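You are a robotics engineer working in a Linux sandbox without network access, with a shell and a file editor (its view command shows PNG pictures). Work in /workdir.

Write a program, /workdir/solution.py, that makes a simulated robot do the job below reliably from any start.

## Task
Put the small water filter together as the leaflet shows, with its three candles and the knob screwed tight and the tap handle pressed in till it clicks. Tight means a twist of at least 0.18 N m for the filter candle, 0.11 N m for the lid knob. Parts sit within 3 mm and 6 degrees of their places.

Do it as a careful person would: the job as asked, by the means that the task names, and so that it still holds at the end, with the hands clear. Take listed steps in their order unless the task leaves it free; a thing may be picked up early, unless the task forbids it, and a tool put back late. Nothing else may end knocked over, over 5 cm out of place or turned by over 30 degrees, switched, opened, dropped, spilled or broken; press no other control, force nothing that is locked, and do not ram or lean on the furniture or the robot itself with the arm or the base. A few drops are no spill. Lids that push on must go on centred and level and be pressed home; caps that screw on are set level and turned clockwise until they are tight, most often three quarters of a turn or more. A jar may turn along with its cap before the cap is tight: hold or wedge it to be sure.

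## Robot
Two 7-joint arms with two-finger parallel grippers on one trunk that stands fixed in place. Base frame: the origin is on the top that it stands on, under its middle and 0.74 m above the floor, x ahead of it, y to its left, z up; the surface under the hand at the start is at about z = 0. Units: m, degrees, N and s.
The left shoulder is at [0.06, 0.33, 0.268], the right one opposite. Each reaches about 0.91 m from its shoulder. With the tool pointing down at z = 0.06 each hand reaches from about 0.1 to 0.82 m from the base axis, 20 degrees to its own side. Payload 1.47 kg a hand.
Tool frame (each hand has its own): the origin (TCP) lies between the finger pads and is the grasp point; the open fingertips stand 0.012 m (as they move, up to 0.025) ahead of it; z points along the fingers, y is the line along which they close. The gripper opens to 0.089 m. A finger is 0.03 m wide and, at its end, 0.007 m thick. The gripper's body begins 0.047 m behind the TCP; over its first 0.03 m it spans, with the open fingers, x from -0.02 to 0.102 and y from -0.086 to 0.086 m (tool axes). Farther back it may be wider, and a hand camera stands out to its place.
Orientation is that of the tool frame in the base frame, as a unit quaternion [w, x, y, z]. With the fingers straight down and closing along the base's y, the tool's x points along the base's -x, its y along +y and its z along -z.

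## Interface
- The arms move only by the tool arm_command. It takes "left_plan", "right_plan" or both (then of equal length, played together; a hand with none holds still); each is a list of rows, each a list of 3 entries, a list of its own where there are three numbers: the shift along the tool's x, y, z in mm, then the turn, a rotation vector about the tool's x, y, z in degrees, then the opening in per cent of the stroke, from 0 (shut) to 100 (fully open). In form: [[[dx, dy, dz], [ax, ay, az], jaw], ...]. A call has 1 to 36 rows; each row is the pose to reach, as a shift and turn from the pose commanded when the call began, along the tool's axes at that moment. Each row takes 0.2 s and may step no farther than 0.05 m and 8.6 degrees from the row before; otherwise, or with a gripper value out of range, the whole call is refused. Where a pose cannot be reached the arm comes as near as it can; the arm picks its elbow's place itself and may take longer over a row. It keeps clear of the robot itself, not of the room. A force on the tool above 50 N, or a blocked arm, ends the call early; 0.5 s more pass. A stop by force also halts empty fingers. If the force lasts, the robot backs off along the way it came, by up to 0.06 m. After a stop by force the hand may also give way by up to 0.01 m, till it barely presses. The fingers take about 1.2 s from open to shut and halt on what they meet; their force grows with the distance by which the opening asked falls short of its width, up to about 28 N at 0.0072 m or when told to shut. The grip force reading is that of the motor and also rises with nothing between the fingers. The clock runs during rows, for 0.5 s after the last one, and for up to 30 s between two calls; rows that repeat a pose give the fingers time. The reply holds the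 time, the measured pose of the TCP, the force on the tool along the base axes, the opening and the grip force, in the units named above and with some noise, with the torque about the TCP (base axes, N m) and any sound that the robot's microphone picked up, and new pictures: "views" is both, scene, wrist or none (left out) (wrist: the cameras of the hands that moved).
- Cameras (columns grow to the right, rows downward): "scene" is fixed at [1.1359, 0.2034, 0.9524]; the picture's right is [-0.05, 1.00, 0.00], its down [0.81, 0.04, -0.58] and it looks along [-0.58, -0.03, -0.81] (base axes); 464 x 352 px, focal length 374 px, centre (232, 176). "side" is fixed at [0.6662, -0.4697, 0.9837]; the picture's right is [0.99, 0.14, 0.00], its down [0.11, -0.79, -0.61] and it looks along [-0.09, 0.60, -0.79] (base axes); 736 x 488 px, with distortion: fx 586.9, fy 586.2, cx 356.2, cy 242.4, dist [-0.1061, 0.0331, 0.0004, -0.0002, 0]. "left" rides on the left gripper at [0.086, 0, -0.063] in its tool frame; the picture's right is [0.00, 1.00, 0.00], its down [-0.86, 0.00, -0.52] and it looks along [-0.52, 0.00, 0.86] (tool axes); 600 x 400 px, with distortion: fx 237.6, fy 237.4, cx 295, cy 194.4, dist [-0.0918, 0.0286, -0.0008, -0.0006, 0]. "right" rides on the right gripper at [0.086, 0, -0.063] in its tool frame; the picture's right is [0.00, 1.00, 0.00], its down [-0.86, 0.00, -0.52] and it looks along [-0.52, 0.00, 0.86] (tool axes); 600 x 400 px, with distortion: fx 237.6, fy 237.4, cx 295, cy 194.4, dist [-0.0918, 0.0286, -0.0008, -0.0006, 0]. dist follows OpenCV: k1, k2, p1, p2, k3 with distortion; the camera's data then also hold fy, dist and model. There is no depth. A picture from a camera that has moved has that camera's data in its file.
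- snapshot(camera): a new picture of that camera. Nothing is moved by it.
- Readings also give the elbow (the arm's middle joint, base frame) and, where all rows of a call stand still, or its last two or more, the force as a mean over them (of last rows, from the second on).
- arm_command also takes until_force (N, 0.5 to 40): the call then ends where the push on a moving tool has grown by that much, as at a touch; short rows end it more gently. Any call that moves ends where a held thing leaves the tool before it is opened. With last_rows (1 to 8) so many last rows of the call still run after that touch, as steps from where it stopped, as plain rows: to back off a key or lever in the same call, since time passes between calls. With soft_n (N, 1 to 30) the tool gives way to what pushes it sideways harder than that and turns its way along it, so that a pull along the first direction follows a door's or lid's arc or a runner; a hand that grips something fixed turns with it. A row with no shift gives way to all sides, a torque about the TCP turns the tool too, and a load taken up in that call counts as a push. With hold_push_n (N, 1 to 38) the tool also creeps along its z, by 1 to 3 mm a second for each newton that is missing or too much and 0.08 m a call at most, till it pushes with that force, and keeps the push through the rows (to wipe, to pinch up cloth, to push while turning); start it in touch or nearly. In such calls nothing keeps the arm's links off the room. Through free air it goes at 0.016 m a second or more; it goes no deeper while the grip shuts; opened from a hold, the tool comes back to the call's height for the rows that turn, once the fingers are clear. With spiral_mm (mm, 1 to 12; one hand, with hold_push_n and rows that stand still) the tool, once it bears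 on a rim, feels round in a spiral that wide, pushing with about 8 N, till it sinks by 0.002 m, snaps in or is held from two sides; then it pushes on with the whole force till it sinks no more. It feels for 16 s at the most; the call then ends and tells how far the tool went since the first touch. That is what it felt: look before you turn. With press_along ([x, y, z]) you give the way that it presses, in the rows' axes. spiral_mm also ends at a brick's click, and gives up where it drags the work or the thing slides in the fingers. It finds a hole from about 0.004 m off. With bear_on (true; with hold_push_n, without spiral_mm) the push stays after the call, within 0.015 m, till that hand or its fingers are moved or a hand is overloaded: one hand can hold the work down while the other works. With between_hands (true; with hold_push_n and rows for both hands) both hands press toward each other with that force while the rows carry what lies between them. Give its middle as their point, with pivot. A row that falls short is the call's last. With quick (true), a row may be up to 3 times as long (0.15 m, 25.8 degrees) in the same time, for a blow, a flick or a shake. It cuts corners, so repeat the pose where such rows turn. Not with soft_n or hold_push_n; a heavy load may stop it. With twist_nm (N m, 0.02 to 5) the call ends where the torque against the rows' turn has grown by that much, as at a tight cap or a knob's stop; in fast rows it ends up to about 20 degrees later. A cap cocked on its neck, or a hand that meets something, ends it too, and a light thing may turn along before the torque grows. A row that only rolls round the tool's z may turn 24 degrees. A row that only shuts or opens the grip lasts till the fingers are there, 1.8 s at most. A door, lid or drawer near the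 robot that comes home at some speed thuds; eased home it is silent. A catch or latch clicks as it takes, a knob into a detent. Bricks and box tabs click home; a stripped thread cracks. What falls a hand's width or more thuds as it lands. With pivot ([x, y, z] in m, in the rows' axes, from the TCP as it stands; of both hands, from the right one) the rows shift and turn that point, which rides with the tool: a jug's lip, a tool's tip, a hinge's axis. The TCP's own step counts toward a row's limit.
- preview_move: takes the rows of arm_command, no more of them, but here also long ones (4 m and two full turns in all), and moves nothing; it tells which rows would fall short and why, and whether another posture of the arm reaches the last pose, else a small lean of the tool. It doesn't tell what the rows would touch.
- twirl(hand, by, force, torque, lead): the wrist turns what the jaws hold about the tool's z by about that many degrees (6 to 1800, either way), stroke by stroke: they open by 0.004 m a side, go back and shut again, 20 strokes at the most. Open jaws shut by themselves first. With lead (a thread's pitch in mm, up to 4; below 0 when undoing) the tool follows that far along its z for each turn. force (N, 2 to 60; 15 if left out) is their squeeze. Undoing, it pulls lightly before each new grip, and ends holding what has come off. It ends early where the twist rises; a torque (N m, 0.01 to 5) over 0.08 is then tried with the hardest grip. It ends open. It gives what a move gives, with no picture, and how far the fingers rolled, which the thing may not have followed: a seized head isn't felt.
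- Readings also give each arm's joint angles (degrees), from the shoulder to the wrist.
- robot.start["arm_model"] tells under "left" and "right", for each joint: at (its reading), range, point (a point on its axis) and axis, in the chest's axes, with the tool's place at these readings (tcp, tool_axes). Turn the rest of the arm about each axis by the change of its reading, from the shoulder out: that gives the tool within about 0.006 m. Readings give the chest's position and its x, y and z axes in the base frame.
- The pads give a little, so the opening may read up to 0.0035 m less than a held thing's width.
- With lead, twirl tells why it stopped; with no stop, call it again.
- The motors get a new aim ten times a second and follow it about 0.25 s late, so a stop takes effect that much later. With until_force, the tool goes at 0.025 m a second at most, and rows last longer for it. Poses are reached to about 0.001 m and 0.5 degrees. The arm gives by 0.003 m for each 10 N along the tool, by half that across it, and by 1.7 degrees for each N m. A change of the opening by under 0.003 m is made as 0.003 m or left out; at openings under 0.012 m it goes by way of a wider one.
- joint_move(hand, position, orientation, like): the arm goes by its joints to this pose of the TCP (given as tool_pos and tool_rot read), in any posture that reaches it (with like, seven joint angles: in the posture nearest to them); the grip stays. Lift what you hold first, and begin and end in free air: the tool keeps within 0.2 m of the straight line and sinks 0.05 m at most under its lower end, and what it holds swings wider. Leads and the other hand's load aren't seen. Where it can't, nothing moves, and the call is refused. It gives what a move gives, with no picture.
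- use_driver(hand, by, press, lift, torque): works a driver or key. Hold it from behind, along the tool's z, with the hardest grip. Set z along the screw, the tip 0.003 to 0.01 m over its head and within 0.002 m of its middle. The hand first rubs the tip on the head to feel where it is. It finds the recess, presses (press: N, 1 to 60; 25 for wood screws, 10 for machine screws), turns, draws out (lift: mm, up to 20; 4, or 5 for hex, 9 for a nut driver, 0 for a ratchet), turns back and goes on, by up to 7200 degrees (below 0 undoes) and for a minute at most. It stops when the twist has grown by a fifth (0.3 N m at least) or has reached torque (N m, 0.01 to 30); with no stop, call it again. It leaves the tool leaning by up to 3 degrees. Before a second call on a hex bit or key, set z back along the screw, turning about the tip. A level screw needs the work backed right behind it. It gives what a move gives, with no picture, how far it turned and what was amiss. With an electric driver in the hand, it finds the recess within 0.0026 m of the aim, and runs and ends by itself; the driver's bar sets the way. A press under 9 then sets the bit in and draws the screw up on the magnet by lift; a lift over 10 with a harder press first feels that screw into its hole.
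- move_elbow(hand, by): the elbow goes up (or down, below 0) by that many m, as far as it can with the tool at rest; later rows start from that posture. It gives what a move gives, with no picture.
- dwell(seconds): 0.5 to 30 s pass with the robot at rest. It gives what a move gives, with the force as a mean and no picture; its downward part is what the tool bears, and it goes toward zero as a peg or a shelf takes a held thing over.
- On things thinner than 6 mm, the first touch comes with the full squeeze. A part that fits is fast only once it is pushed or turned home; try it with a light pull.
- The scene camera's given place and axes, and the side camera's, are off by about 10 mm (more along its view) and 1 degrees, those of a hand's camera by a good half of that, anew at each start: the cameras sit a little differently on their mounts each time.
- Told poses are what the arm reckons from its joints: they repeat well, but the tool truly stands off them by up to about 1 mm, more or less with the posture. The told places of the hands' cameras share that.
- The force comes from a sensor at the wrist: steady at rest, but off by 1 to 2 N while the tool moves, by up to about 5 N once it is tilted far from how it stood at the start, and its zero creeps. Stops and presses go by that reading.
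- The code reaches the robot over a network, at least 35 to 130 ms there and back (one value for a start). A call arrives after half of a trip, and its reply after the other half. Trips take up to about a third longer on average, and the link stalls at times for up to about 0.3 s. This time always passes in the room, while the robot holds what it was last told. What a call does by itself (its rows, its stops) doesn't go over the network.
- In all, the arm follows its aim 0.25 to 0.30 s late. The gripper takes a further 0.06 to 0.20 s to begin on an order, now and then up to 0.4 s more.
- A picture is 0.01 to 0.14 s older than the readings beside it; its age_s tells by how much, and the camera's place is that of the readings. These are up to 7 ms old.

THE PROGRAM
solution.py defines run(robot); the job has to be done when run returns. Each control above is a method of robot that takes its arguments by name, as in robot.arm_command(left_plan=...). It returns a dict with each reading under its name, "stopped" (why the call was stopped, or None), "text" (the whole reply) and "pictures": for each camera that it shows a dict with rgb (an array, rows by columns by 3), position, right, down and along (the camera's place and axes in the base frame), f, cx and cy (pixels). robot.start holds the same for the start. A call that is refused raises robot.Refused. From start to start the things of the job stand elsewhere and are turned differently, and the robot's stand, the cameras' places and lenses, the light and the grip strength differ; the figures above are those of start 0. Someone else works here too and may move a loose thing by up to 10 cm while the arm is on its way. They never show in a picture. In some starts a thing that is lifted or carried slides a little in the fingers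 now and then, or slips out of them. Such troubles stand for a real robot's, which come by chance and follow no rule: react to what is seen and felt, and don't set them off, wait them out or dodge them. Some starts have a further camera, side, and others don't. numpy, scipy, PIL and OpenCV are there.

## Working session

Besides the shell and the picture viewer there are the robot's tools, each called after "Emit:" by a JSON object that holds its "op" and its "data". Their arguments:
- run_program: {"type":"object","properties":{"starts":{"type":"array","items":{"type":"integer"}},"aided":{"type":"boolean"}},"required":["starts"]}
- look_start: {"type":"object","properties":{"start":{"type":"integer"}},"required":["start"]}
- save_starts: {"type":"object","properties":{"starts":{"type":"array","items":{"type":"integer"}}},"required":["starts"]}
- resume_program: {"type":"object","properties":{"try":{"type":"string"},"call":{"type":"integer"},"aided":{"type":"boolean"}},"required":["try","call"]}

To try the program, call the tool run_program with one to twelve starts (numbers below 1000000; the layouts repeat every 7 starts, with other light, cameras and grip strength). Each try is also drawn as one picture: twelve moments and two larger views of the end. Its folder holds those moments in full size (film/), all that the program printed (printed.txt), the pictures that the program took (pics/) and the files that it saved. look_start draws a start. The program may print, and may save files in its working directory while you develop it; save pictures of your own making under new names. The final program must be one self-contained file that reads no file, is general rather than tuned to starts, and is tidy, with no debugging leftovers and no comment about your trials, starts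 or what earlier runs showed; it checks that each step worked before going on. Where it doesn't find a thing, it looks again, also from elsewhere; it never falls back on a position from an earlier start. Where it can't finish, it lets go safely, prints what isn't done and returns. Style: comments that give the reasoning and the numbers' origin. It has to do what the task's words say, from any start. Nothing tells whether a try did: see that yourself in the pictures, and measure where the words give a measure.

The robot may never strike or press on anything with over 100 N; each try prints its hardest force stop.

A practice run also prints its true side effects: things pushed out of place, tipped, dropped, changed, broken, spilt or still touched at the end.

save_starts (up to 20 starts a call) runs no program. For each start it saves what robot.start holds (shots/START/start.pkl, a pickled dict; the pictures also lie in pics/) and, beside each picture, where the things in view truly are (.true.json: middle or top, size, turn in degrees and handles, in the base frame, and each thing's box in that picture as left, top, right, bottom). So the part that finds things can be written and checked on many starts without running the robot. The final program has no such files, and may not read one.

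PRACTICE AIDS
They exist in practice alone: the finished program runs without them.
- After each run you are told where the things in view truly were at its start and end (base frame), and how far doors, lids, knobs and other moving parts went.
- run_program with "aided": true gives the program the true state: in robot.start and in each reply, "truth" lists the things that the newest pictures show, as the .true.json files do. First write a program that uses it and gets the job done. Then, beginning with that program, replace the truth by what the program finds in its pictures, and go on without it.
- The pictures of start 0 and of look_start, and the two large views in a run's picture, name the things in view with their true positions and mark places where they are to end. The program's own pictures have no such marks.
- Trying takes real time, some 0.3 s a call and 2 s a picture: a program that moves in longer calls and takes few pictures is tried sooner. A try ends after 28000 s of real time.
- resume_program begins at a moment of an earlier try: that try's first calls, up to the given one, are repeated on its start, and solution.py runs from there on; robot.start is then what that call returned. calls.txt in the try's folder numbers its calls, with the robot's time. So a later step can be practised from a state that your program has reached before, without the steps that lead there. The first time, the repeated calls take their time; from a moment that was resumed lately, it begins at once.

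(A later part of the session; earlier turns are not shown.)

View /workdir/runs/029_start7/film.png

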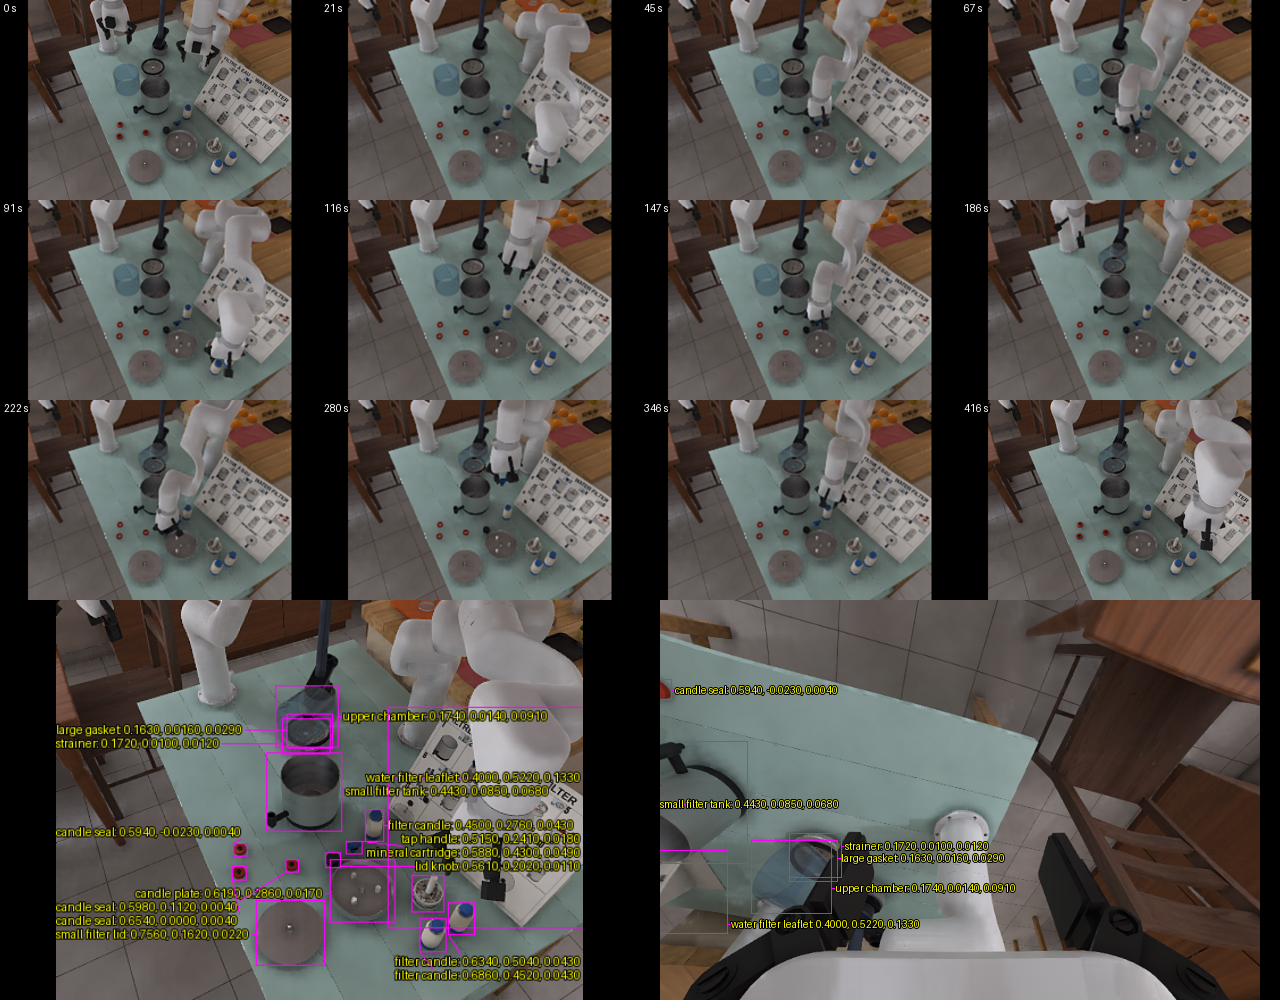

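```bash
cd /workdir; ls; ls src dev; wc -l src/*; cat dev/mk.sh; cat src/a_core.py
```

```text
dev
pics
runs
shots
solution.py
src
start0
tmp
dev:
cal0.pkl
cal0.py
cal25.pkl
drop.py
e1.py
e10.py
e11.py
e12.py
e13.py
e14.py
e15.py
e16.py
e2.py
e3.py
e4.py
e5.py
e6.py
e7.py
e8.py
e9.py
geo.py
harness.py
kin.py
lib0.py
lib1.py
m1.py
m2.py
m3.py
m4.py
mk.sh
mos.py
s1.py
sh.py
src_026
v1.py
v10.py
v11.py
v12.py
v2.py
v3.py
v4.py
v5.py
v6.py
v7.py
v8.py
v9.py
vt.py

src:
a_core.py
b_vision.py
c_parts.py
d_bench.py
e_job.py
  221 src/a_core.py
  281 src/b_vision.py
  115 src/c_parts.py
  327 src/d_bench.py
  399 src/e_job.py
 1343 total
#!/bin/bash
# mk.sh [run step]: development build, optionally resuming at a step of an earlier run
cd /workdir
cat src/a_core.py src/b_vision.py src/c_parts.py src/d_bench.py src/e_job.py dev/harness.py > solution.py
if [ -n "$1" ]; then echo "FROM=('$1',$2)" >> solution.py; python3 -c "import pickle;print('call',pickle.load(open('runs/$1/state%02d.pk'%$2,'rb'))['n'])"; else echo "FROM=None" >> solution.py; fi
python3 -m pyflakes solution.py 2>/dev/null | head; python3 -c "exec(open('solution.py').read())"
import math

import cv2
import numpy as np
from scipy import ndimage
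from scipy.optimize import least_squares
from scipy.spatial.transform import Rotation

MM = 1e-3
UP = np.array([0.0, 0.0, 1.0])


class Trouble(Exception):
    """A step did not go as it should. The job looks again and repeats the step."""


# ---------------------------------------------------------------------------------------------
# Geometry. Lengths are in metres and angles in degrees, in the base frame.
# ---------------------------------------------------------------------------------------------

def unit(angle):
    return np.array([math.cos(math.radians(angle)), math.sin(math.radians(angle))])


def bearing(vector):
    return math.degrees(math.atan2(vector[1], vector[0]))


def wrap(angle, period=360.0):
    return (angle + period / 2) % period - period / 2


def point(xy, z):
    return np.array([xy[0], xy[1], z], float)


def norm(vector):
    return float(np.linalg.norm(vector))


def turn(axis, angle):
    return Rotation.from_rotvec(np.radians(angle) * np.asarray(axis, float)).as_matrix()


def tool_axes(yaw, lean=0.0):
    """Fingers down and the camera's side toward yaw; lean tips the fingers toward that side."""
    c, s = unit(yaw)
    return np.array([[c, s, 0], [s, -c, 0], [0, 0, -1.0]]) @ turn([0, 1, 0], lean)


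def fingertip(opening):
    """How far the fingertips stand ahead of the TCP: they swing on links 55 mm long."""
    return math.sqrt(0.055 ** 2 - (opening / 2 - 0.0089) ** 2) - 0.030


# ---------------------------------------------------------------------------------------------
# The arms
# ---------------------------------------------------------------------------------------------

STROKE = 0.0888         # the gripper's full opening
SHOULDER_Z = 0.268
UPPER_ARM = (0.293, 0.0525)     # along the link and across it, from robot.start["arm_model"]
FOREARM = (0.3425, 0.0775)
HAND = (0.246, 0.076)           # from the wrist to the TCP, along the tool and across it
ROLL_LIMIT = 168.0      # the last joint ends at 175 degrees; driven past it, the elbow swings out


class Arm:
    """One arm. Its elbow is kept up, in the upright plane through shoulder and hand."""

    def __init__(self, robot, side, readings):
        self.robot, self.side, self.readings = robot, side, readings
        self.sign = 1 if side == "right" else -1
        self.shoulder = np.array(robot.start["arm_model"][side]["point"][0][:2])
        self.jaw = self.opening
        self.goal = (self.pos, self.rot)

    def read(self, name):
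        return self.readings[f"{self.side}_{name}"]

    @property
    def pos(self):
        return np.array(self.read("tool_pos"), float)

    @property
    def rot(self):
        w, x, y, z = self.read("tool_rot")
        return Rotation.from_quat([x, y, z, w]).as_matrix()

    @property
    def yaw(self):
        return wrap(bearing(self.rot[:, 1]) + 90)

    @property
    def opening(self):
        return self.read("opening")

    @property
    def force(self):
        return np.array(self.read("force"), float)

    @property
    def moment(self):
        return np.array(self.read("moment"), float)

    @property
    def roll_left(self):
        """How far the wrist can still roll clockwise."""
        return ROLL_LIMIT - self.sign * self.read("joint angles")[6]

    def holds(self, width):
        """Whether the fingers have stopped on something that wide. The pads give a little."""
        return abs(self.opening - width) < 2.5 * MM and self.opening > self.jaw + 0.6 * MM

    def outward(self, xy):
        return bearing(np.asarray(xy)[:2] - self.shoulder)

    def posture(self, pos, rot):
        """The elbow-up joint angles for a pose, and how much reach is to spare there."""
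        wrist = pos - HAND[0] * rot[:, 2]
        out = norm(wrist[:2] - self.shoulder) - HAND[1]
        rise = wrist[2] - SHOULDER_Z
        a, b, span = norm(UPPER_ARM), norm(FOREARM), math.hypot(out, rise)
        d = min(span, a + b - 1e-4)
        bend_a, bend_b = bearing(UPPER_ARM), bearing(FOREARM)
        lift = bearing((rise, out)) - math.degrees(math.acos((a * a + d * d - b * b) / (2 * a * d))) - bend_a
        elbow = math.degrees(math.acos((a * a + b * b - d * d) / (2 * a * b))) - bend_a - bend_b
        swing = self.outward(wrist)
        pitch = math.degrees(math.asin(np.clip(rot[:2, 2] @ unit(swing), -1, 1)))
        roll = wrap(swing - bearing(rot[:, 1]) - 90)
        return [self.sign * swing, lift, 0, 180 - elbow, 0, elbow - lift - pitch, self.sign * roll], a + b - span

    def reaches(self, pos, rot):
        angles, spare = self.posture(pos, rot)
        return spare > 0.012 and abs(angles[6]) < ROLL_LIMIT and angles[3] < 172

    def call(self, name, **args):
        reply = getattr(self.robot, name)(**args)
        self.readings.update(reply)
        if reply.get("heard"):
            self.readings["sounds"].append(reply["heard"])
        return reply

    def play(self, rows, **options):
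        """Send (shift in m, turn in degrees) rows in the tool's axes; return why they stopped."""
        plan = [[(np.asarray(shift) / MM).tolist(), np.asarray(rotation, float).tolist(),
                 min(100.0, 100 * self.jaw / STROKE)] for shift, rotation in rows]
        stopped = self.call("arm_command", **{self.side + "_plan": plan}, views="none", **options)["stopped"]
        if stopped and "as was asked" not in stopped and "amount asked" not in stopped and "it sank" not in stopped:
            raise Trouble(stopped)
        return stopped

    def move(self, pos, rot=None, jaw=None, step=0.035, **options):
        """A straight line from the measured pose, so that earlier tracking errors don't add up."""
        self.goal = (np.array(pos, float), self.goal[1] if rot is None else rot)
        self.jaw = self.jaw if jaw is None else jaw
        shift = self.rot.T @ (self.goal[0] - self.pos)
        rotation = Rotation.from_matrix(self.rot.T @ self.goal[1]).as_rotvec(degrees=True)
        count = min(36, max(1, math.ceil(max(norm(shift) / step, norm(rotation) / 7))))
        return self.play([(shift * k / count, rotation * k / count) for k in range(1, count + 1)], **options)

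    def to_height(self, z, **options):
        return self.move(point(self.goal[0], z), **options)

    def settle(self):
        """Joint friction leaves the tool up to a millimetre off: measure at rest and correct."""
        self.call("dwell", seconds=0.5)
        for _ in range(2):
            tilt = Rotation.from_matrix(self.rot.T @ self.goal[1]).as_rotvec(degrees=True)
            if norm(self.goal[0] - self.pos) < 0.4 * MM and norm(tilt[:2]) < 0.3:
                break
            self.move(self.goal[0])

    def travel(self, pos, rot):
        """By the joints. Between two elbow-up postures the hand stays level and arches upward."""
        x, y, z, w = Rotation.from_matrix(rot).as_quat()
        self.goal = (np.array(pos, float), rot)
        stopped = self.call("joint_move", hand=self.side, position=self.goal[0].tolist(),
                            orientation=[float(v) for v in (w, x, y, z)],
                            like=[float(v) for v in self.posture(self.goal[0], rot)[0]])["stopped"]
        if stopped:
            raise Trouble(stopped)

    def grip(self, width):
        self.jaw = width
        self.play([(np.zeros(3), np.zeros(3))])

    def press(self, force):
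        """Creep straight down until the tool bears with that force."""
        self.play([(np.zeros(3), np.zeros(3))] * 3, hold_push_n=force, press_along=(-self.rot[2]).tolist())

    def sink(self, force):
        """Press on for as long as the tool keeps sinking."""
        for _ in range(5):
            before = self.pos[2]
            self.press(force)
            if before - self.pos[2] < 0.7 * MM or self.force[2] > force - 1.5:
                break

    def ease(self):
        """Take the load off. Under a press the arm gives by about 0.5 mm a newton."""
        self.play([(self.rot[2] * 0.5 * MM * max(0.0, self.force[2] - 1), np.zeros(3))])

    def bear(self, force):
        """Change the downward push to that force by position, so that the arm stays stiff.

        A pressing arm also shoves outward; drawing in by 0.15 mm a newton and giving way to what
        is left over keeps the push upright."""
        more = force - self.force[2]
        aside = 0.2 * self.force[:2] - 0.12 * more * unit(self.outward(self.pos))
        self.play([(self.rot.T @ point(aside, -0.5 * more) * MM, np.zeros(3))] * 2)

    def roll(self, angle, step, about=None, **options):
        """Turn clockwise, seen from above, about the upright line through the TCP or another point."""
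        count, down = math.ceil(abs(angle) / step), -self.rot[2]
        arm = np.zeros(3) if about is None else self.rot.T @ (self.pos - about)
        if about is None:
            down = np.array([0.0, 0.0, 1.0])    # only a pure roll may take long steps
        angles = angle * np.arange(1, count + 1) / count
        self.goal = (self.goal[0], turn(UP, -angle) @ self.goal[1])
        return self.play([(turn(down, a) @ arm - arm, a * down) for a in angles], **options)
```

```bash
cd /workdir; cat src/b_vision.py
```

```text
# ---------------------------------------------------------------------------------------------
# Pictures of the left hand camera
# ---------------------------------------------------------------------------------------------

CAMERA_AT = (0.086, 0.063)      # ahead of the TCP along the tool's x, and above it
FINGER_ROW = 225                # below this picture row the fingers may be in view


class Eye:
    """What has to be learnt about the camera: its true mounting, and the table's colour in it."""

    def __init__(self, picture, arm):
        # The pictures' told places lie some 2 mm off those that the told tool poses imply. It is the
        # tool that has to meet the things, so the camera is placed from the tool's pose.
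        self.place = arm.rot.T @ (picture["position"] - arm.pos)
        self.axes = Rotation.from_matrix(arm.rot.T @ np.stack([picture[k] for k in ("right", "down", "along")], 1)).as_matrix()
        self.mount = np.zeros(6)    # shift along the camera's own axes, and turn about them in radians
        self.table = np.ones(3)

    def learn_table(self, pictures):
        """The table is the one large surface that is greener than it is red."""
        pixels = np.concatenate([cv2.blur(p["rgb"], (5, 5))[:FINGER_ROW:4, ::4].reshape(-1, 3) for p in pictures])
        pixels = pixels[pixels[:, 1] > 40].astype(float)
        redness = np.log((pixels[:, 0] + 3) / (pixels[:, 1] + 3))
        split = np.percentile(redness, [15, 85]).mean()
        self.table = np.median(pixels[redness < split], axis=0)


def ramp(value, low, high):
    return np.clip((value - low) / (high - low), 0, 1)


class View:
    """One picture, with layers that tell its colours apart, measured against the table's colour."""

    def __init__(self, picture, eye, gap=0.0):
        """gap: the width of the strip between the fingers that is to be used too."""
        self.picture, self.eye, self.gap = picture, eye, gap
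        self.tool_pos, self.tool_rot = picture["tool"]
        rgb = cv2.GaussianBlur(picture["rgb"].astype(np.float32), (0, 0), 0.8)
        r, g, b = np.moveaxis((rgb + 3) / (eye.table + 3).astype(np.float32), -1, 0)
        red, blue, light = np.log(r / g), np.log(b / g), np.log(g)
        # Against the table, grey things have a log red of 0.2 and black ones a log light of -1.5;
        # seals have a red of 1.2; hard blue plastic has a blue of 0.55, the clear chamber one of 0.08.
        black = ramp(light, -0.9, -1.2) * ramp(red, 0.7, 0.5) * ramp(blue, 0.35, 0.25)
        tint = ramp(blue - red, 0.05, 0.11) * ramp(blue, 0.35, 0.25)
        grey = ramp(red, 0.06, 0.12) * ramp(red, 0.7, 0.5) * ramp(blue, 0.35, 0.25)
        self.layers = {
            "table": ramp(red, 0.12, 0.06) * ramp(blue - red, 0.11, 0.05) * (1 - black),
            "grey": np.maximum(grey, black), "pale": grey * (1 - black), "black": black, "tint": tint,
            "red": ramp(red, 0.5, 0.8), "blue": ramp(blue, 0.25, 0.4),
            "spot": grey * ramp(light - cv2.blur(light, (25, 25)), 0.1, 0.25),
            # Edges are traced in layers that mix linearly, so that blur doesn't move them.
            # "warm" and "cold" vanish on the table whatever the shadows on it.
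            "warm": (r - g) * 4, "cold": (b - r) * 3, "light": g, "dark": -g}

    @property
    def pos(self):
        return self.tool_pos + self.tool_rot @ (self.eye.place + self.eye.axes @ self.eye.mount[:3])

    @property
    def rot(self):
        return self.tool_rot @ self.eye.axes @ Rotation.from_rotvec(self.eye.mount[3:]).as_matrix()

    def project(self, points):
        p = self.picture
        q = (points - self.pos) @ self.rot
        depth = np.maximum(q[..., 2], 1e-3)
        x, y = np.clip(q[..., 0] / depth, -2, 2), np.clip(q[..., 1] / depth, -2, 2)
        k1, k2, p1, p2, k3 = p.get("dist", np.zeros(5))
        s = x * x + y * y
        gain = 1 + s * (k1 + s * (k2 + s * k3))
        return np.stack([p["cx"] + p["f"] * (x * gain + 2 * p1 * x * y + p2 * (s + 2 * x * x)),
                         p["cy"] + p.get("fy", p["f"]) * (y * gain + p1 * (s + 2 * y * y) + 2 * p2 * x * y)], -1)

    def shows(self, pixels):
        u, v = pixels[..., 0], pixels[..., 1]
        rows, columns = self.picture["rgb"].shape[:2]
        clear = v < FINGER_ROW
        if self.gap:
            tips = self.project(self.tool_pos + np.array([(0, side * self.gap / 2, 0.025) for side in (-1, 1)]) @ self.tool_rot.T)
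            clear = clear | (u > tips[0, 0]) & (u < tips[1, 0])
        return clear & (u > 2) & (u < columns - 3) & (v > 2) & (v < rows - 3)

    def sample(self, layer, pixels):
        return ndimage.map_coordinates(self.layers[layer], [pixels[..., 1], pixels[..., 0]], order=1, mode="nearest")


# ---------------------------------------------------------------------------------------------
# Finding things roughly: all pictures are laid on level planes, where a thing's colours
# coincide only at its true place and height.
# ---------------------------------------------------------------------------------------------

CELL = 3 * MM
GRID = np.stack(np.meshgrid(np.arange(0.0, 0.95, CELL), np.arange(-0.45, 0.72, CELL), indexing="ij"), -1)


class Survey:
    def __init__(self, views):
        self.views, self.planes = views, {}

    def plane(self, layer, z):
        """The layer's weighted sum over all views on the plane at height z, and the weights."""
        if z not in self.planes:
            self.planes[z] = []
            for view in self.views:
                points = np.dstack([GRID, np.full(GRID.shape[:2], z)])
                pixels = view.project(points).astype(np.float32)
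                rays = points - view.pos
                steep = -rays[..., 2] / np.linalg.norm(rays, axis=-1)
                # Slanting looks count for little: in them tall things hide their neighbours.
                self.planes[z].append((pixels, (view.shows(pixels) * ramp(steep, 0.45, 1) ** 2).astype(np.float32)))
        total = sum(weight * cv2.remap(view.layers[layer], pixels, None, cv2.INTER_LINEAR)
                    for view, (pixels, weight) in zip(self.views, self.planes[z]))
        return total, sum(weight for _, weight in self.planes[z])

    def share(self, layer, inner, outer, z):
        """For every cell: how much of the ring around it, at height z, is of that colour."""
        steps = np.arange(-math.ceil(outer / CELL), math.ceil(outer / CELL) + 1) * CELL
        radius = np.hypot(*np.meshgrid(steps, steps))
        ring = ((radius >= inner) & (radius <= outer)).astype(np.float32)
        total, weight = (cv2.filter2D(m, -1, ring / ring.sum(), borderType=cv2.BORDER_CONSTANT)
                         for m in self.plane(layer, z))
        return total / (weight + 0.02)

    def score(self, marks, foot=0.0):
        """marks: (colour, inner radius, outer radius, height, share), lengths in mm.

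        The share is what to expect of that colour; one below 0 is what rules the place out."""
        return np.prod([np.clip(self.share(layer, inner * MM, outer * MM, foot + z * MM) / share + (share < 0), 0, 1)
                        for layer, inner, outer, z, share in marks], axis=0)


def cells_within(xy, radius):
    return np.linalg.norm(GRID - xy, axis=-1) < radius


def peak(score):
    """The best cell's score, and the middle of the cells around it that are nearly as good."""
    best = np.unravel_index(np.argmax(score), score.shape)
    weight = np.clip(score - 0.85 * score[best], 0, None) * cells_within(GRID[best], 0.012) + 1e-12
    return float(score[best]), (GRID * weight[..., None]).sum((0, 1)) / weight.sum()


# ---------------------------------------------------------------------------------------------
# Measuring things finely: known edges are traced in the pictures and the pose is fitted to them.
# A pose is x, y, z (of the thing's foot), its yaw, and its tilts about x and y.
# ---------------------------------------------------------------------------------------------

X, Y, Z, YAW, TILT_X, TILT_Y = range(6)


class Edge:
    """Points of an edge with level outward normals. The layer is higher inside than outside.

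    Where the wall below the edge faces the camera, the outline is that wall's foot, `wall` lower."""

    def __init__(self, points, normals, layer, wall=0.0):
        self.points, self.normals, self.layer, self.wall = np.array(points), np.array(normals), layer, wall


def circle(radius, z, layer, wall=0.0, centre=(0, 0), hole=False, arc=(0, 360)):
    """Lengths in mm. A hole's layer is higher outside its edge."""
    angles = np.radians(np.linspace(*arc, max(12, round(radius * (arc[1] - arc[0]) / 360 * 0.8)), endpoint=False))
    normals = np.stack([np.cos(angles), np.sin(angles), 0 * angles], 1)
    return Edge((point(centre, z) + radius * normals) * MM, -normals if hole else normals, layer,
                wall and wall * MM)


def polygon(corners, z, layer, wall=0.0, along=(0.25, 0.42, 0.58, 0.75)):
    corners = np.array(corners, float)
    sides = list(zip(corners, np.roll(corners, -1, axis=0)))
    return Edge([point(a + (b - a) * t, z) * MM for a, b in sides for t in along],
                [point(unit(bearing(b - a) - 90), 0) for a, b in sides for _ in along], layer, wall and wall * MM)


def pose_axes(pose):
    return turn([1, 0, 0], pose[TILT_X]) @ turn([0, 1, 0], pose[TILT_Y]) @ turn(UP, pose[YAW])


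def place(view, edge, pose):
    """The points of an edge that this view can see: in the thing's frame, in the room, and their normals."""
    axes = pose_axes(pose)
    points, normals = edge.points.copy(), edge.normals @ axes.T
    facing = ((view.pos - pose[:3] - points @ axes.T) * normals).sum(1) > 0
    if edge.wall is None:
        points, normals = points[~facing], normals[~facing]
    else:
        points[facing, 2] -= edge.wall
    return points, pose[:3] + points @ axes.T, normals


def contrast(views, outline, pose, shifts=np.zeros((1, 3))):
    """For each shift of the pose: how much the layers fall off across the outline."""
    total = np.zeros(len(shifts))
    for view in views:
        for edge in outline:
            _, world, normals = place(view, edge, pose)
            inner, outer = (view.project(world + shifts[:, None] + side * normals) for side in (-2.5 * MM, 2.5 * MM))
            drop = np.clip(view.sample(edge.layer, inner) - view.sample(edge.layer, outer), -0.4, 0.4)
            total += (drop * view.shows(inner) * view.shows(outer)).sum(1) / len(edge.points)
    return total


def trace(view, edge, pose, reach):
    """Where the edge truly runs in the picture, looking up to `reach` to either side of it.

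    Returns the model's points, the pixels found for them, the metres along the normal that a
    step in the picture stands for, and how many points were in view."""
    points, world, normals = place(view, edge, pose)
    tangents = np.cross(pose_axes(pose)[:, 2], normals)
    step, span = 0.2 * MM, 5
    offsets = np.arange(-round(reach / step) - span, round(reach / step) + span + 1) * step
    strip = (world[:, None, None] + offsets[:, None, None] * normals[:, None, None]
             + np.array([-1, 0, 1])[:, None] * MM * tangents[:, None, None])
    pixels = view.project(strip)
    seen = view.shows(pixels).all((1, 2))
    profile = view.sample(edge.layer, pixels).mean(2)
    drop = profile[:, :-2 * span] - profile[:, 2 * span:]
    offsets = offsets[span:-span]
    best = np.argmax(drop * np.exp(-0.4 * (offsets / reach) ** 2), axis=1)
    rows = np.arange(len(best))
    found = seen & (best > 0) & (best < len(offsets) - 1) & (drop[rows, best] > 0.06)
    # The middle of the slope's top part is steadier than its highest sample.
    top = np.clip(drop - 0.6 * drop[rows, best][:, None], 0, None) * (abs(offsets - offsets[best][:, None]) < 1.5 * MM)
    offset = (top * offsets).sum(1) / (top.sum(1) + 1e-9)
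    at = view.project(world + offset[:, None] * normals)
    run = view.project(world + offset[:, None] * normals + MM * tangents) - at
    across = np.stack([run[:, 1], -run[:, 0]], 1)
    gauge = ((view.project(world + (offset[:, None] + MM) * normals) - at) * across).sum(1)
    return points[found], at[found], across[found] * (MM / gauge[found])[:, None], int(seen.sum())


def fit(views, things, free, reaches=(6, 3, 2), eye=None):
    """Fit the `free` entries of the poses of things = [(edges, pose)], and the eye's mounting if given.

    Returns the poses and, for each, the least share of any edge's points that lie on the model."""
    poses = np.array([pose for _, pose in things], float)
    edges = [(k, edge) for k, (outline, _) in enumerate(things) for edge in outline]
    free, scale = list(free), np.array([MM, MM, MM, 1, 1, 1])
    for reach in reaches:
        traces = [(n, k, view, *trace(view, edge, poses[k], reach * MM))
                  for n, (k, edge) in enumerate(edges) for view in views]
        first, mount = poses.copy(), eye and eye.mount.copy()

        def misses(x):
            # Blur and bevels make an edge seem a little wider or narrower all round: x[n] allows for it.
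            shifts = x[len(edges):len(edges) + len(things) * len(free)].reshape(len(things), -1)
            poses[:, free] = first[:, free] + shifts * scale[free]
            if eye:
                eye.mount = mount + x[-6:] * np.repeat([MM, 0.005], 3)
            frames = [pose_axes(pose).T for pose in poses]
            return [((view.project(poses[k, :3] + points @ frames[k]) - at) * gauge).sum(1) / MM + x[n]
                    for n, k, view, points, at, gauge, _ in traces]

        count = len(edges) + len(things) * len(free) + (6 if eye else 0)
        pull = np.where(np.arange(count) < len(edges), 2.0, 0.01)
        x = least_squares(lambda x: np.concatenate(misses(x) + [pull * x]), np.zeros(count),
                          loss="cauchy", f_scale=reach / 8, max_nfev=30).x
        result = misses(x)
    hits, seen = np.zeros(len(edges)), np.zeros(len(edges))
    for (n, *_, in_view), miss in zip(traces, result):
        hits[n] += (abs(miss) < 0.7).sum() * (abs(x[n]) < 2.2)
        seen[n] += in_view
    shares = hits / np.maximum(seen, 6)
    return poses, [min(s for (k, _), s in zip(edges, shares) if k == thing) for thing in range(len(things))]


def measure(views, outline, pose, free=(X, Y), slack=0.0, period=None):
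    """Fit one thing that may be `slack` off the given pose (twice that in height), and turned anyhow if a period is given."""
    pose = np.array(pose, float)
    steps = [np.arange(-far, far + MM, 2 * MM) if axis in free else [0] for axis, far in ((X, slack), (Y, slack), (Z, 2 * slack))]
    shifts = np.array([(x, y, z) for x in steps[X] for y in steps[Y] for z in steps[Z]])
    yaws = np.arange(0, period, 4) if period else [pose[YAW]]
    table = np.array([contrast(views, outline, [*pose[:3], yaw, *pose[4:]], shifts) for yaw in yaws])
    row, column = np.unravel_index(np.argmax(table), table.shape)
    pose[:3], pose[YAW] = pose[:3] + shifts[column], yaws[row]
    poses, shares = fit(views, [(outline, pose)], free, (4, 2.5, 2))
    return poses[0], shares[0]
```

```bash
cd /workdir; cat src/c_parts.py
```

```text
# ---------------------------------------------------------------------------------------------
# The parts. Their sizes, in mm, were measured in calibrated pictures.
# ---------------------------------------------------------------------------------------------

TAP_OUT = 117.5     # from the tank's axis to the tap's bore
STUD_OUT = 36       # from the plate's middle to each of its three studs
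STUDS = [STUD_OUT * unit(angle) for angle in (0, 120, 240)]
HEXAGON = [14 * unit(angle) for angle in range(-30, 330, 60)]


class Kind:
    """radius, height: its bulk. marks: see Survey.score. outline: its edges. period: the turn after
    which it looks the same, if its yaw matters.

    grip: the fingertips' height above its foot, its width there, and how far to open for it.
    neck: above which height it is how slim."""

    def __init__(self, name, radius, height, marks, outline, grip=(0, 0, 0), period=None, neck=None):
        self.name, self.radius, self.height = name, radius * MM, height * MM
        self.marks, self.outline, self.period = marks, outline, period
        self.tip, self.width, self.opening = np.array(grip) * MM
        self.posts = np.array([(radius, neck[0]), (neck[1], height)] if neck else [(radius, height)]) * MM


TANK = Kind("tank", 72, 135, [("grey", 0, 66, 135, 1), ("grey", 58, 68, 135, 1), ("table", 77, 86, 135, 0.8)],
            [circle(72, 135, "warm")])
CHAMBER = Kind("chamber", 67.5, 115, [("tint", 60, 66, 15, 0.75), ("tint", 60, 66, 100, 0.75), ("table", 72, 80, 100, 0.5)],
               [circle(67.5, 115, "cold", 115)], (95, 4.8, 24))
STRAINER = Kind("strainer", 70, 24, [("grey", 0, 66, 24, 1), ("pale", 0, 45, 8, 0.9), ("table", 76, 85, 24, 0.9)],
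                [circle(70, 24, "warm", None)], (8, 14, 32))
GASKET = Kind("gasket", 67, 9, [("black", 61, 66, 8, 0.8), ("black", 0, 50, 8, -1)],
              [circle(67, 9, "dark", None), circle(59.5, 9, "dark", 9, hole=True)], (3, 8.8, 22))
PLATE = Kind("plate", 72, 34, [("pale", 0, 66, 24, 1), ("spot", 31, 41, 24, 0.15), ("table", 77, 86, 24, 0.9)],
             [circle(72, 30, "warm")] + [circle(6, 30, "light", None, stud) for stud in STUDS], (17.5, 14, 30), 120)
LID = Kind("lid", 72, 44, [("pale", 0, 69, 8, 1), ("spot", 25, 60, 8, -0.15), ("table", 77, 86, 8, 0.9)],
           [circle(72, 12, "warm", 3)], (21.5, 17.5, 36), neck=(17, 9))
CARTRIDGE = Kind("cartridge", 32, 97, [("grey", 0, 29, 35, 1), ("pale", 0, 5, 86, 1), ("table", 40, 48, 24, 0.8)],
                 [circle(32, 35, "warm", None)], (70, 14, 36), neck=(35, 7))
CANDLE = Kind("candle", 20, 86, [("blue", 0, 10, 86, 1), ("pale", 0, 12, 35, 0.5), ("table", 27, 34, 86, 0.5)],
              [circle(20, 72, "warm", None), polygon(HEXAGON, 86, "cold", None)], (48, 38.4, 54), 60, (72, 14))
SEAL = Kind("seal", 15, 8, [("red", 7, 13, 8, 1), ("table", 21, 27, 0, 0.8)], [circle(15, 8, "warm", 8)], (1.7, 28.5, 44))
KNOB = Kind("knob", 17, 22, [("black", 0, 13, 15, 1), ("table", 24, 30, 15, 0.7)], [circle(16.7, 22, "dark", 22)], (6.5, 33.5, 48))
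HANDLE = Kind("handle", 19, 36, [("blue", 0, 6, 24, 1), ("table", 23, 29, 24, 0.8)],
              [polygon([(19, -5), (19, 5), (-19, 5), (-19, -5)], 36, "cold", 16, (0.08, 0.14, 0.2, 0.8, 0.86, 0.92))], (25, 38, 47), 180)

TAP = circle(11.3, 62, "dark", None, (TAP_OUT, 0), arc=(-130, 140))
STUD = circle(6, 0, "light", None)
STEM = circle(7, 97, "light", None)
HANDLE_IN_TAP = polygon([(TAP_OUT + 5, -19), (TAP_OUT + 5, 19), (TAP_OUT - 5, 19), (TAP_OUT - 5, -19)], 82, "cold", 16,
                        (0.08, 0.14, 0.2, 0.8, 0.86, 0.92))


class Part:
    def __init__(self, kind, pose):
        self.kind, self.pose = kind, np.array(pose, float)

    @property
    def xy(self):
        return self.pose[:2].copy()

    @property
    def top(self):
        return self.pose[Z] + self.kind.height


def identify(survey, kind, others, foot=0.0, allowed=True):
    """The likeliest place for such a part, off the other parts, where its edges are found too."""
    score = survey.score(kind.marks, foot) * allowed
    for other in others:
        score[cells_within(other.xy, other.kind.radius + 0.7 * kind.radius)] = 0
    best, found = 0.58, None
    for _ in range(4):
        value, xy = peak(score)
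        if value <= best:
            break
        score[cells_within(xy, max(0.02, kind.radius / 2))] = 0
        top = point(xy, foot + kind.height)
        views = sorted((view for view in survey.views if view.shows(view.project(top))),
                       key=lambda view: norm(view.pos[:2] - xy))[:3]
        pose, share = measure(views, kind.outline, [*xy, foot, 0, 0, 0], (X, Y, YAW), 6 * MM, kind.period)
        if value * (0.6 + 0.4 * share) > best:
            best, found = value * (0.6 + 0.4 * share), Part(kind, pose if share > 0.6 else [*xy, *pose[2:]])
    return found


def tap_direction(survey, xy):
    """The tap is the one black thing that stands out from the tank's wall, 40 to 60 mm up."""
    angles = np.arange(0, 360, 2)
    black = 0
    for out, z in ((92, 0.04), (TAP_OUT, 0.05)):
        cells = (xy + out * MM * np.array([unit(angle) for angle in angles]) - GRID[0, 0]) / CELL
        black = black + ndimage.map_coordinates(survey.share("black", 0, 0.007, z), cells.T, order=1)
    return angles[np.argmax(ndimage.gaussian_filter1d(black, 1, mode="wrap"))]


LEAFLET = (0.42, 0.193, 0.265)      # its width, and how far its top edge lies behind and above its foot


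def find_leaflet(survey):
    """The middle of the leaflet's foot and the way it leans: paper on its slope, table all round its foot."""
    width, depth, height = LEAFLET
    table = survey.share("table", 0, 0.012, 0)
    marks = [(table, a * width, -0.02) for a in (-0.45, -0.25, 0, 0.25, 0.45)]
    marks += [(table, a * (width / 2 + 0.025), 0.0) for a in (-1, 1)]
    for z in (0.024, 0.086):
        paper = survey.share("pale", 0, 0.012, z)
        marks += [(paper, a * width, z * depth / height) for a in (-0.46, -0.25, 0, 0.25, 0.46)]
    best = (0, None, None)
    for lean in range(0, 360, 3):
        score = sum(ndimage.shift(layer, np.round(-(unit(lean - 90) * along + unit(lean) * back) / CELL), order=0)
                    for layer, along, back in marks) / len(marks)
        best = max(best, (*peak(score), lean), key=lambda entry: entry[0])
    return best
```

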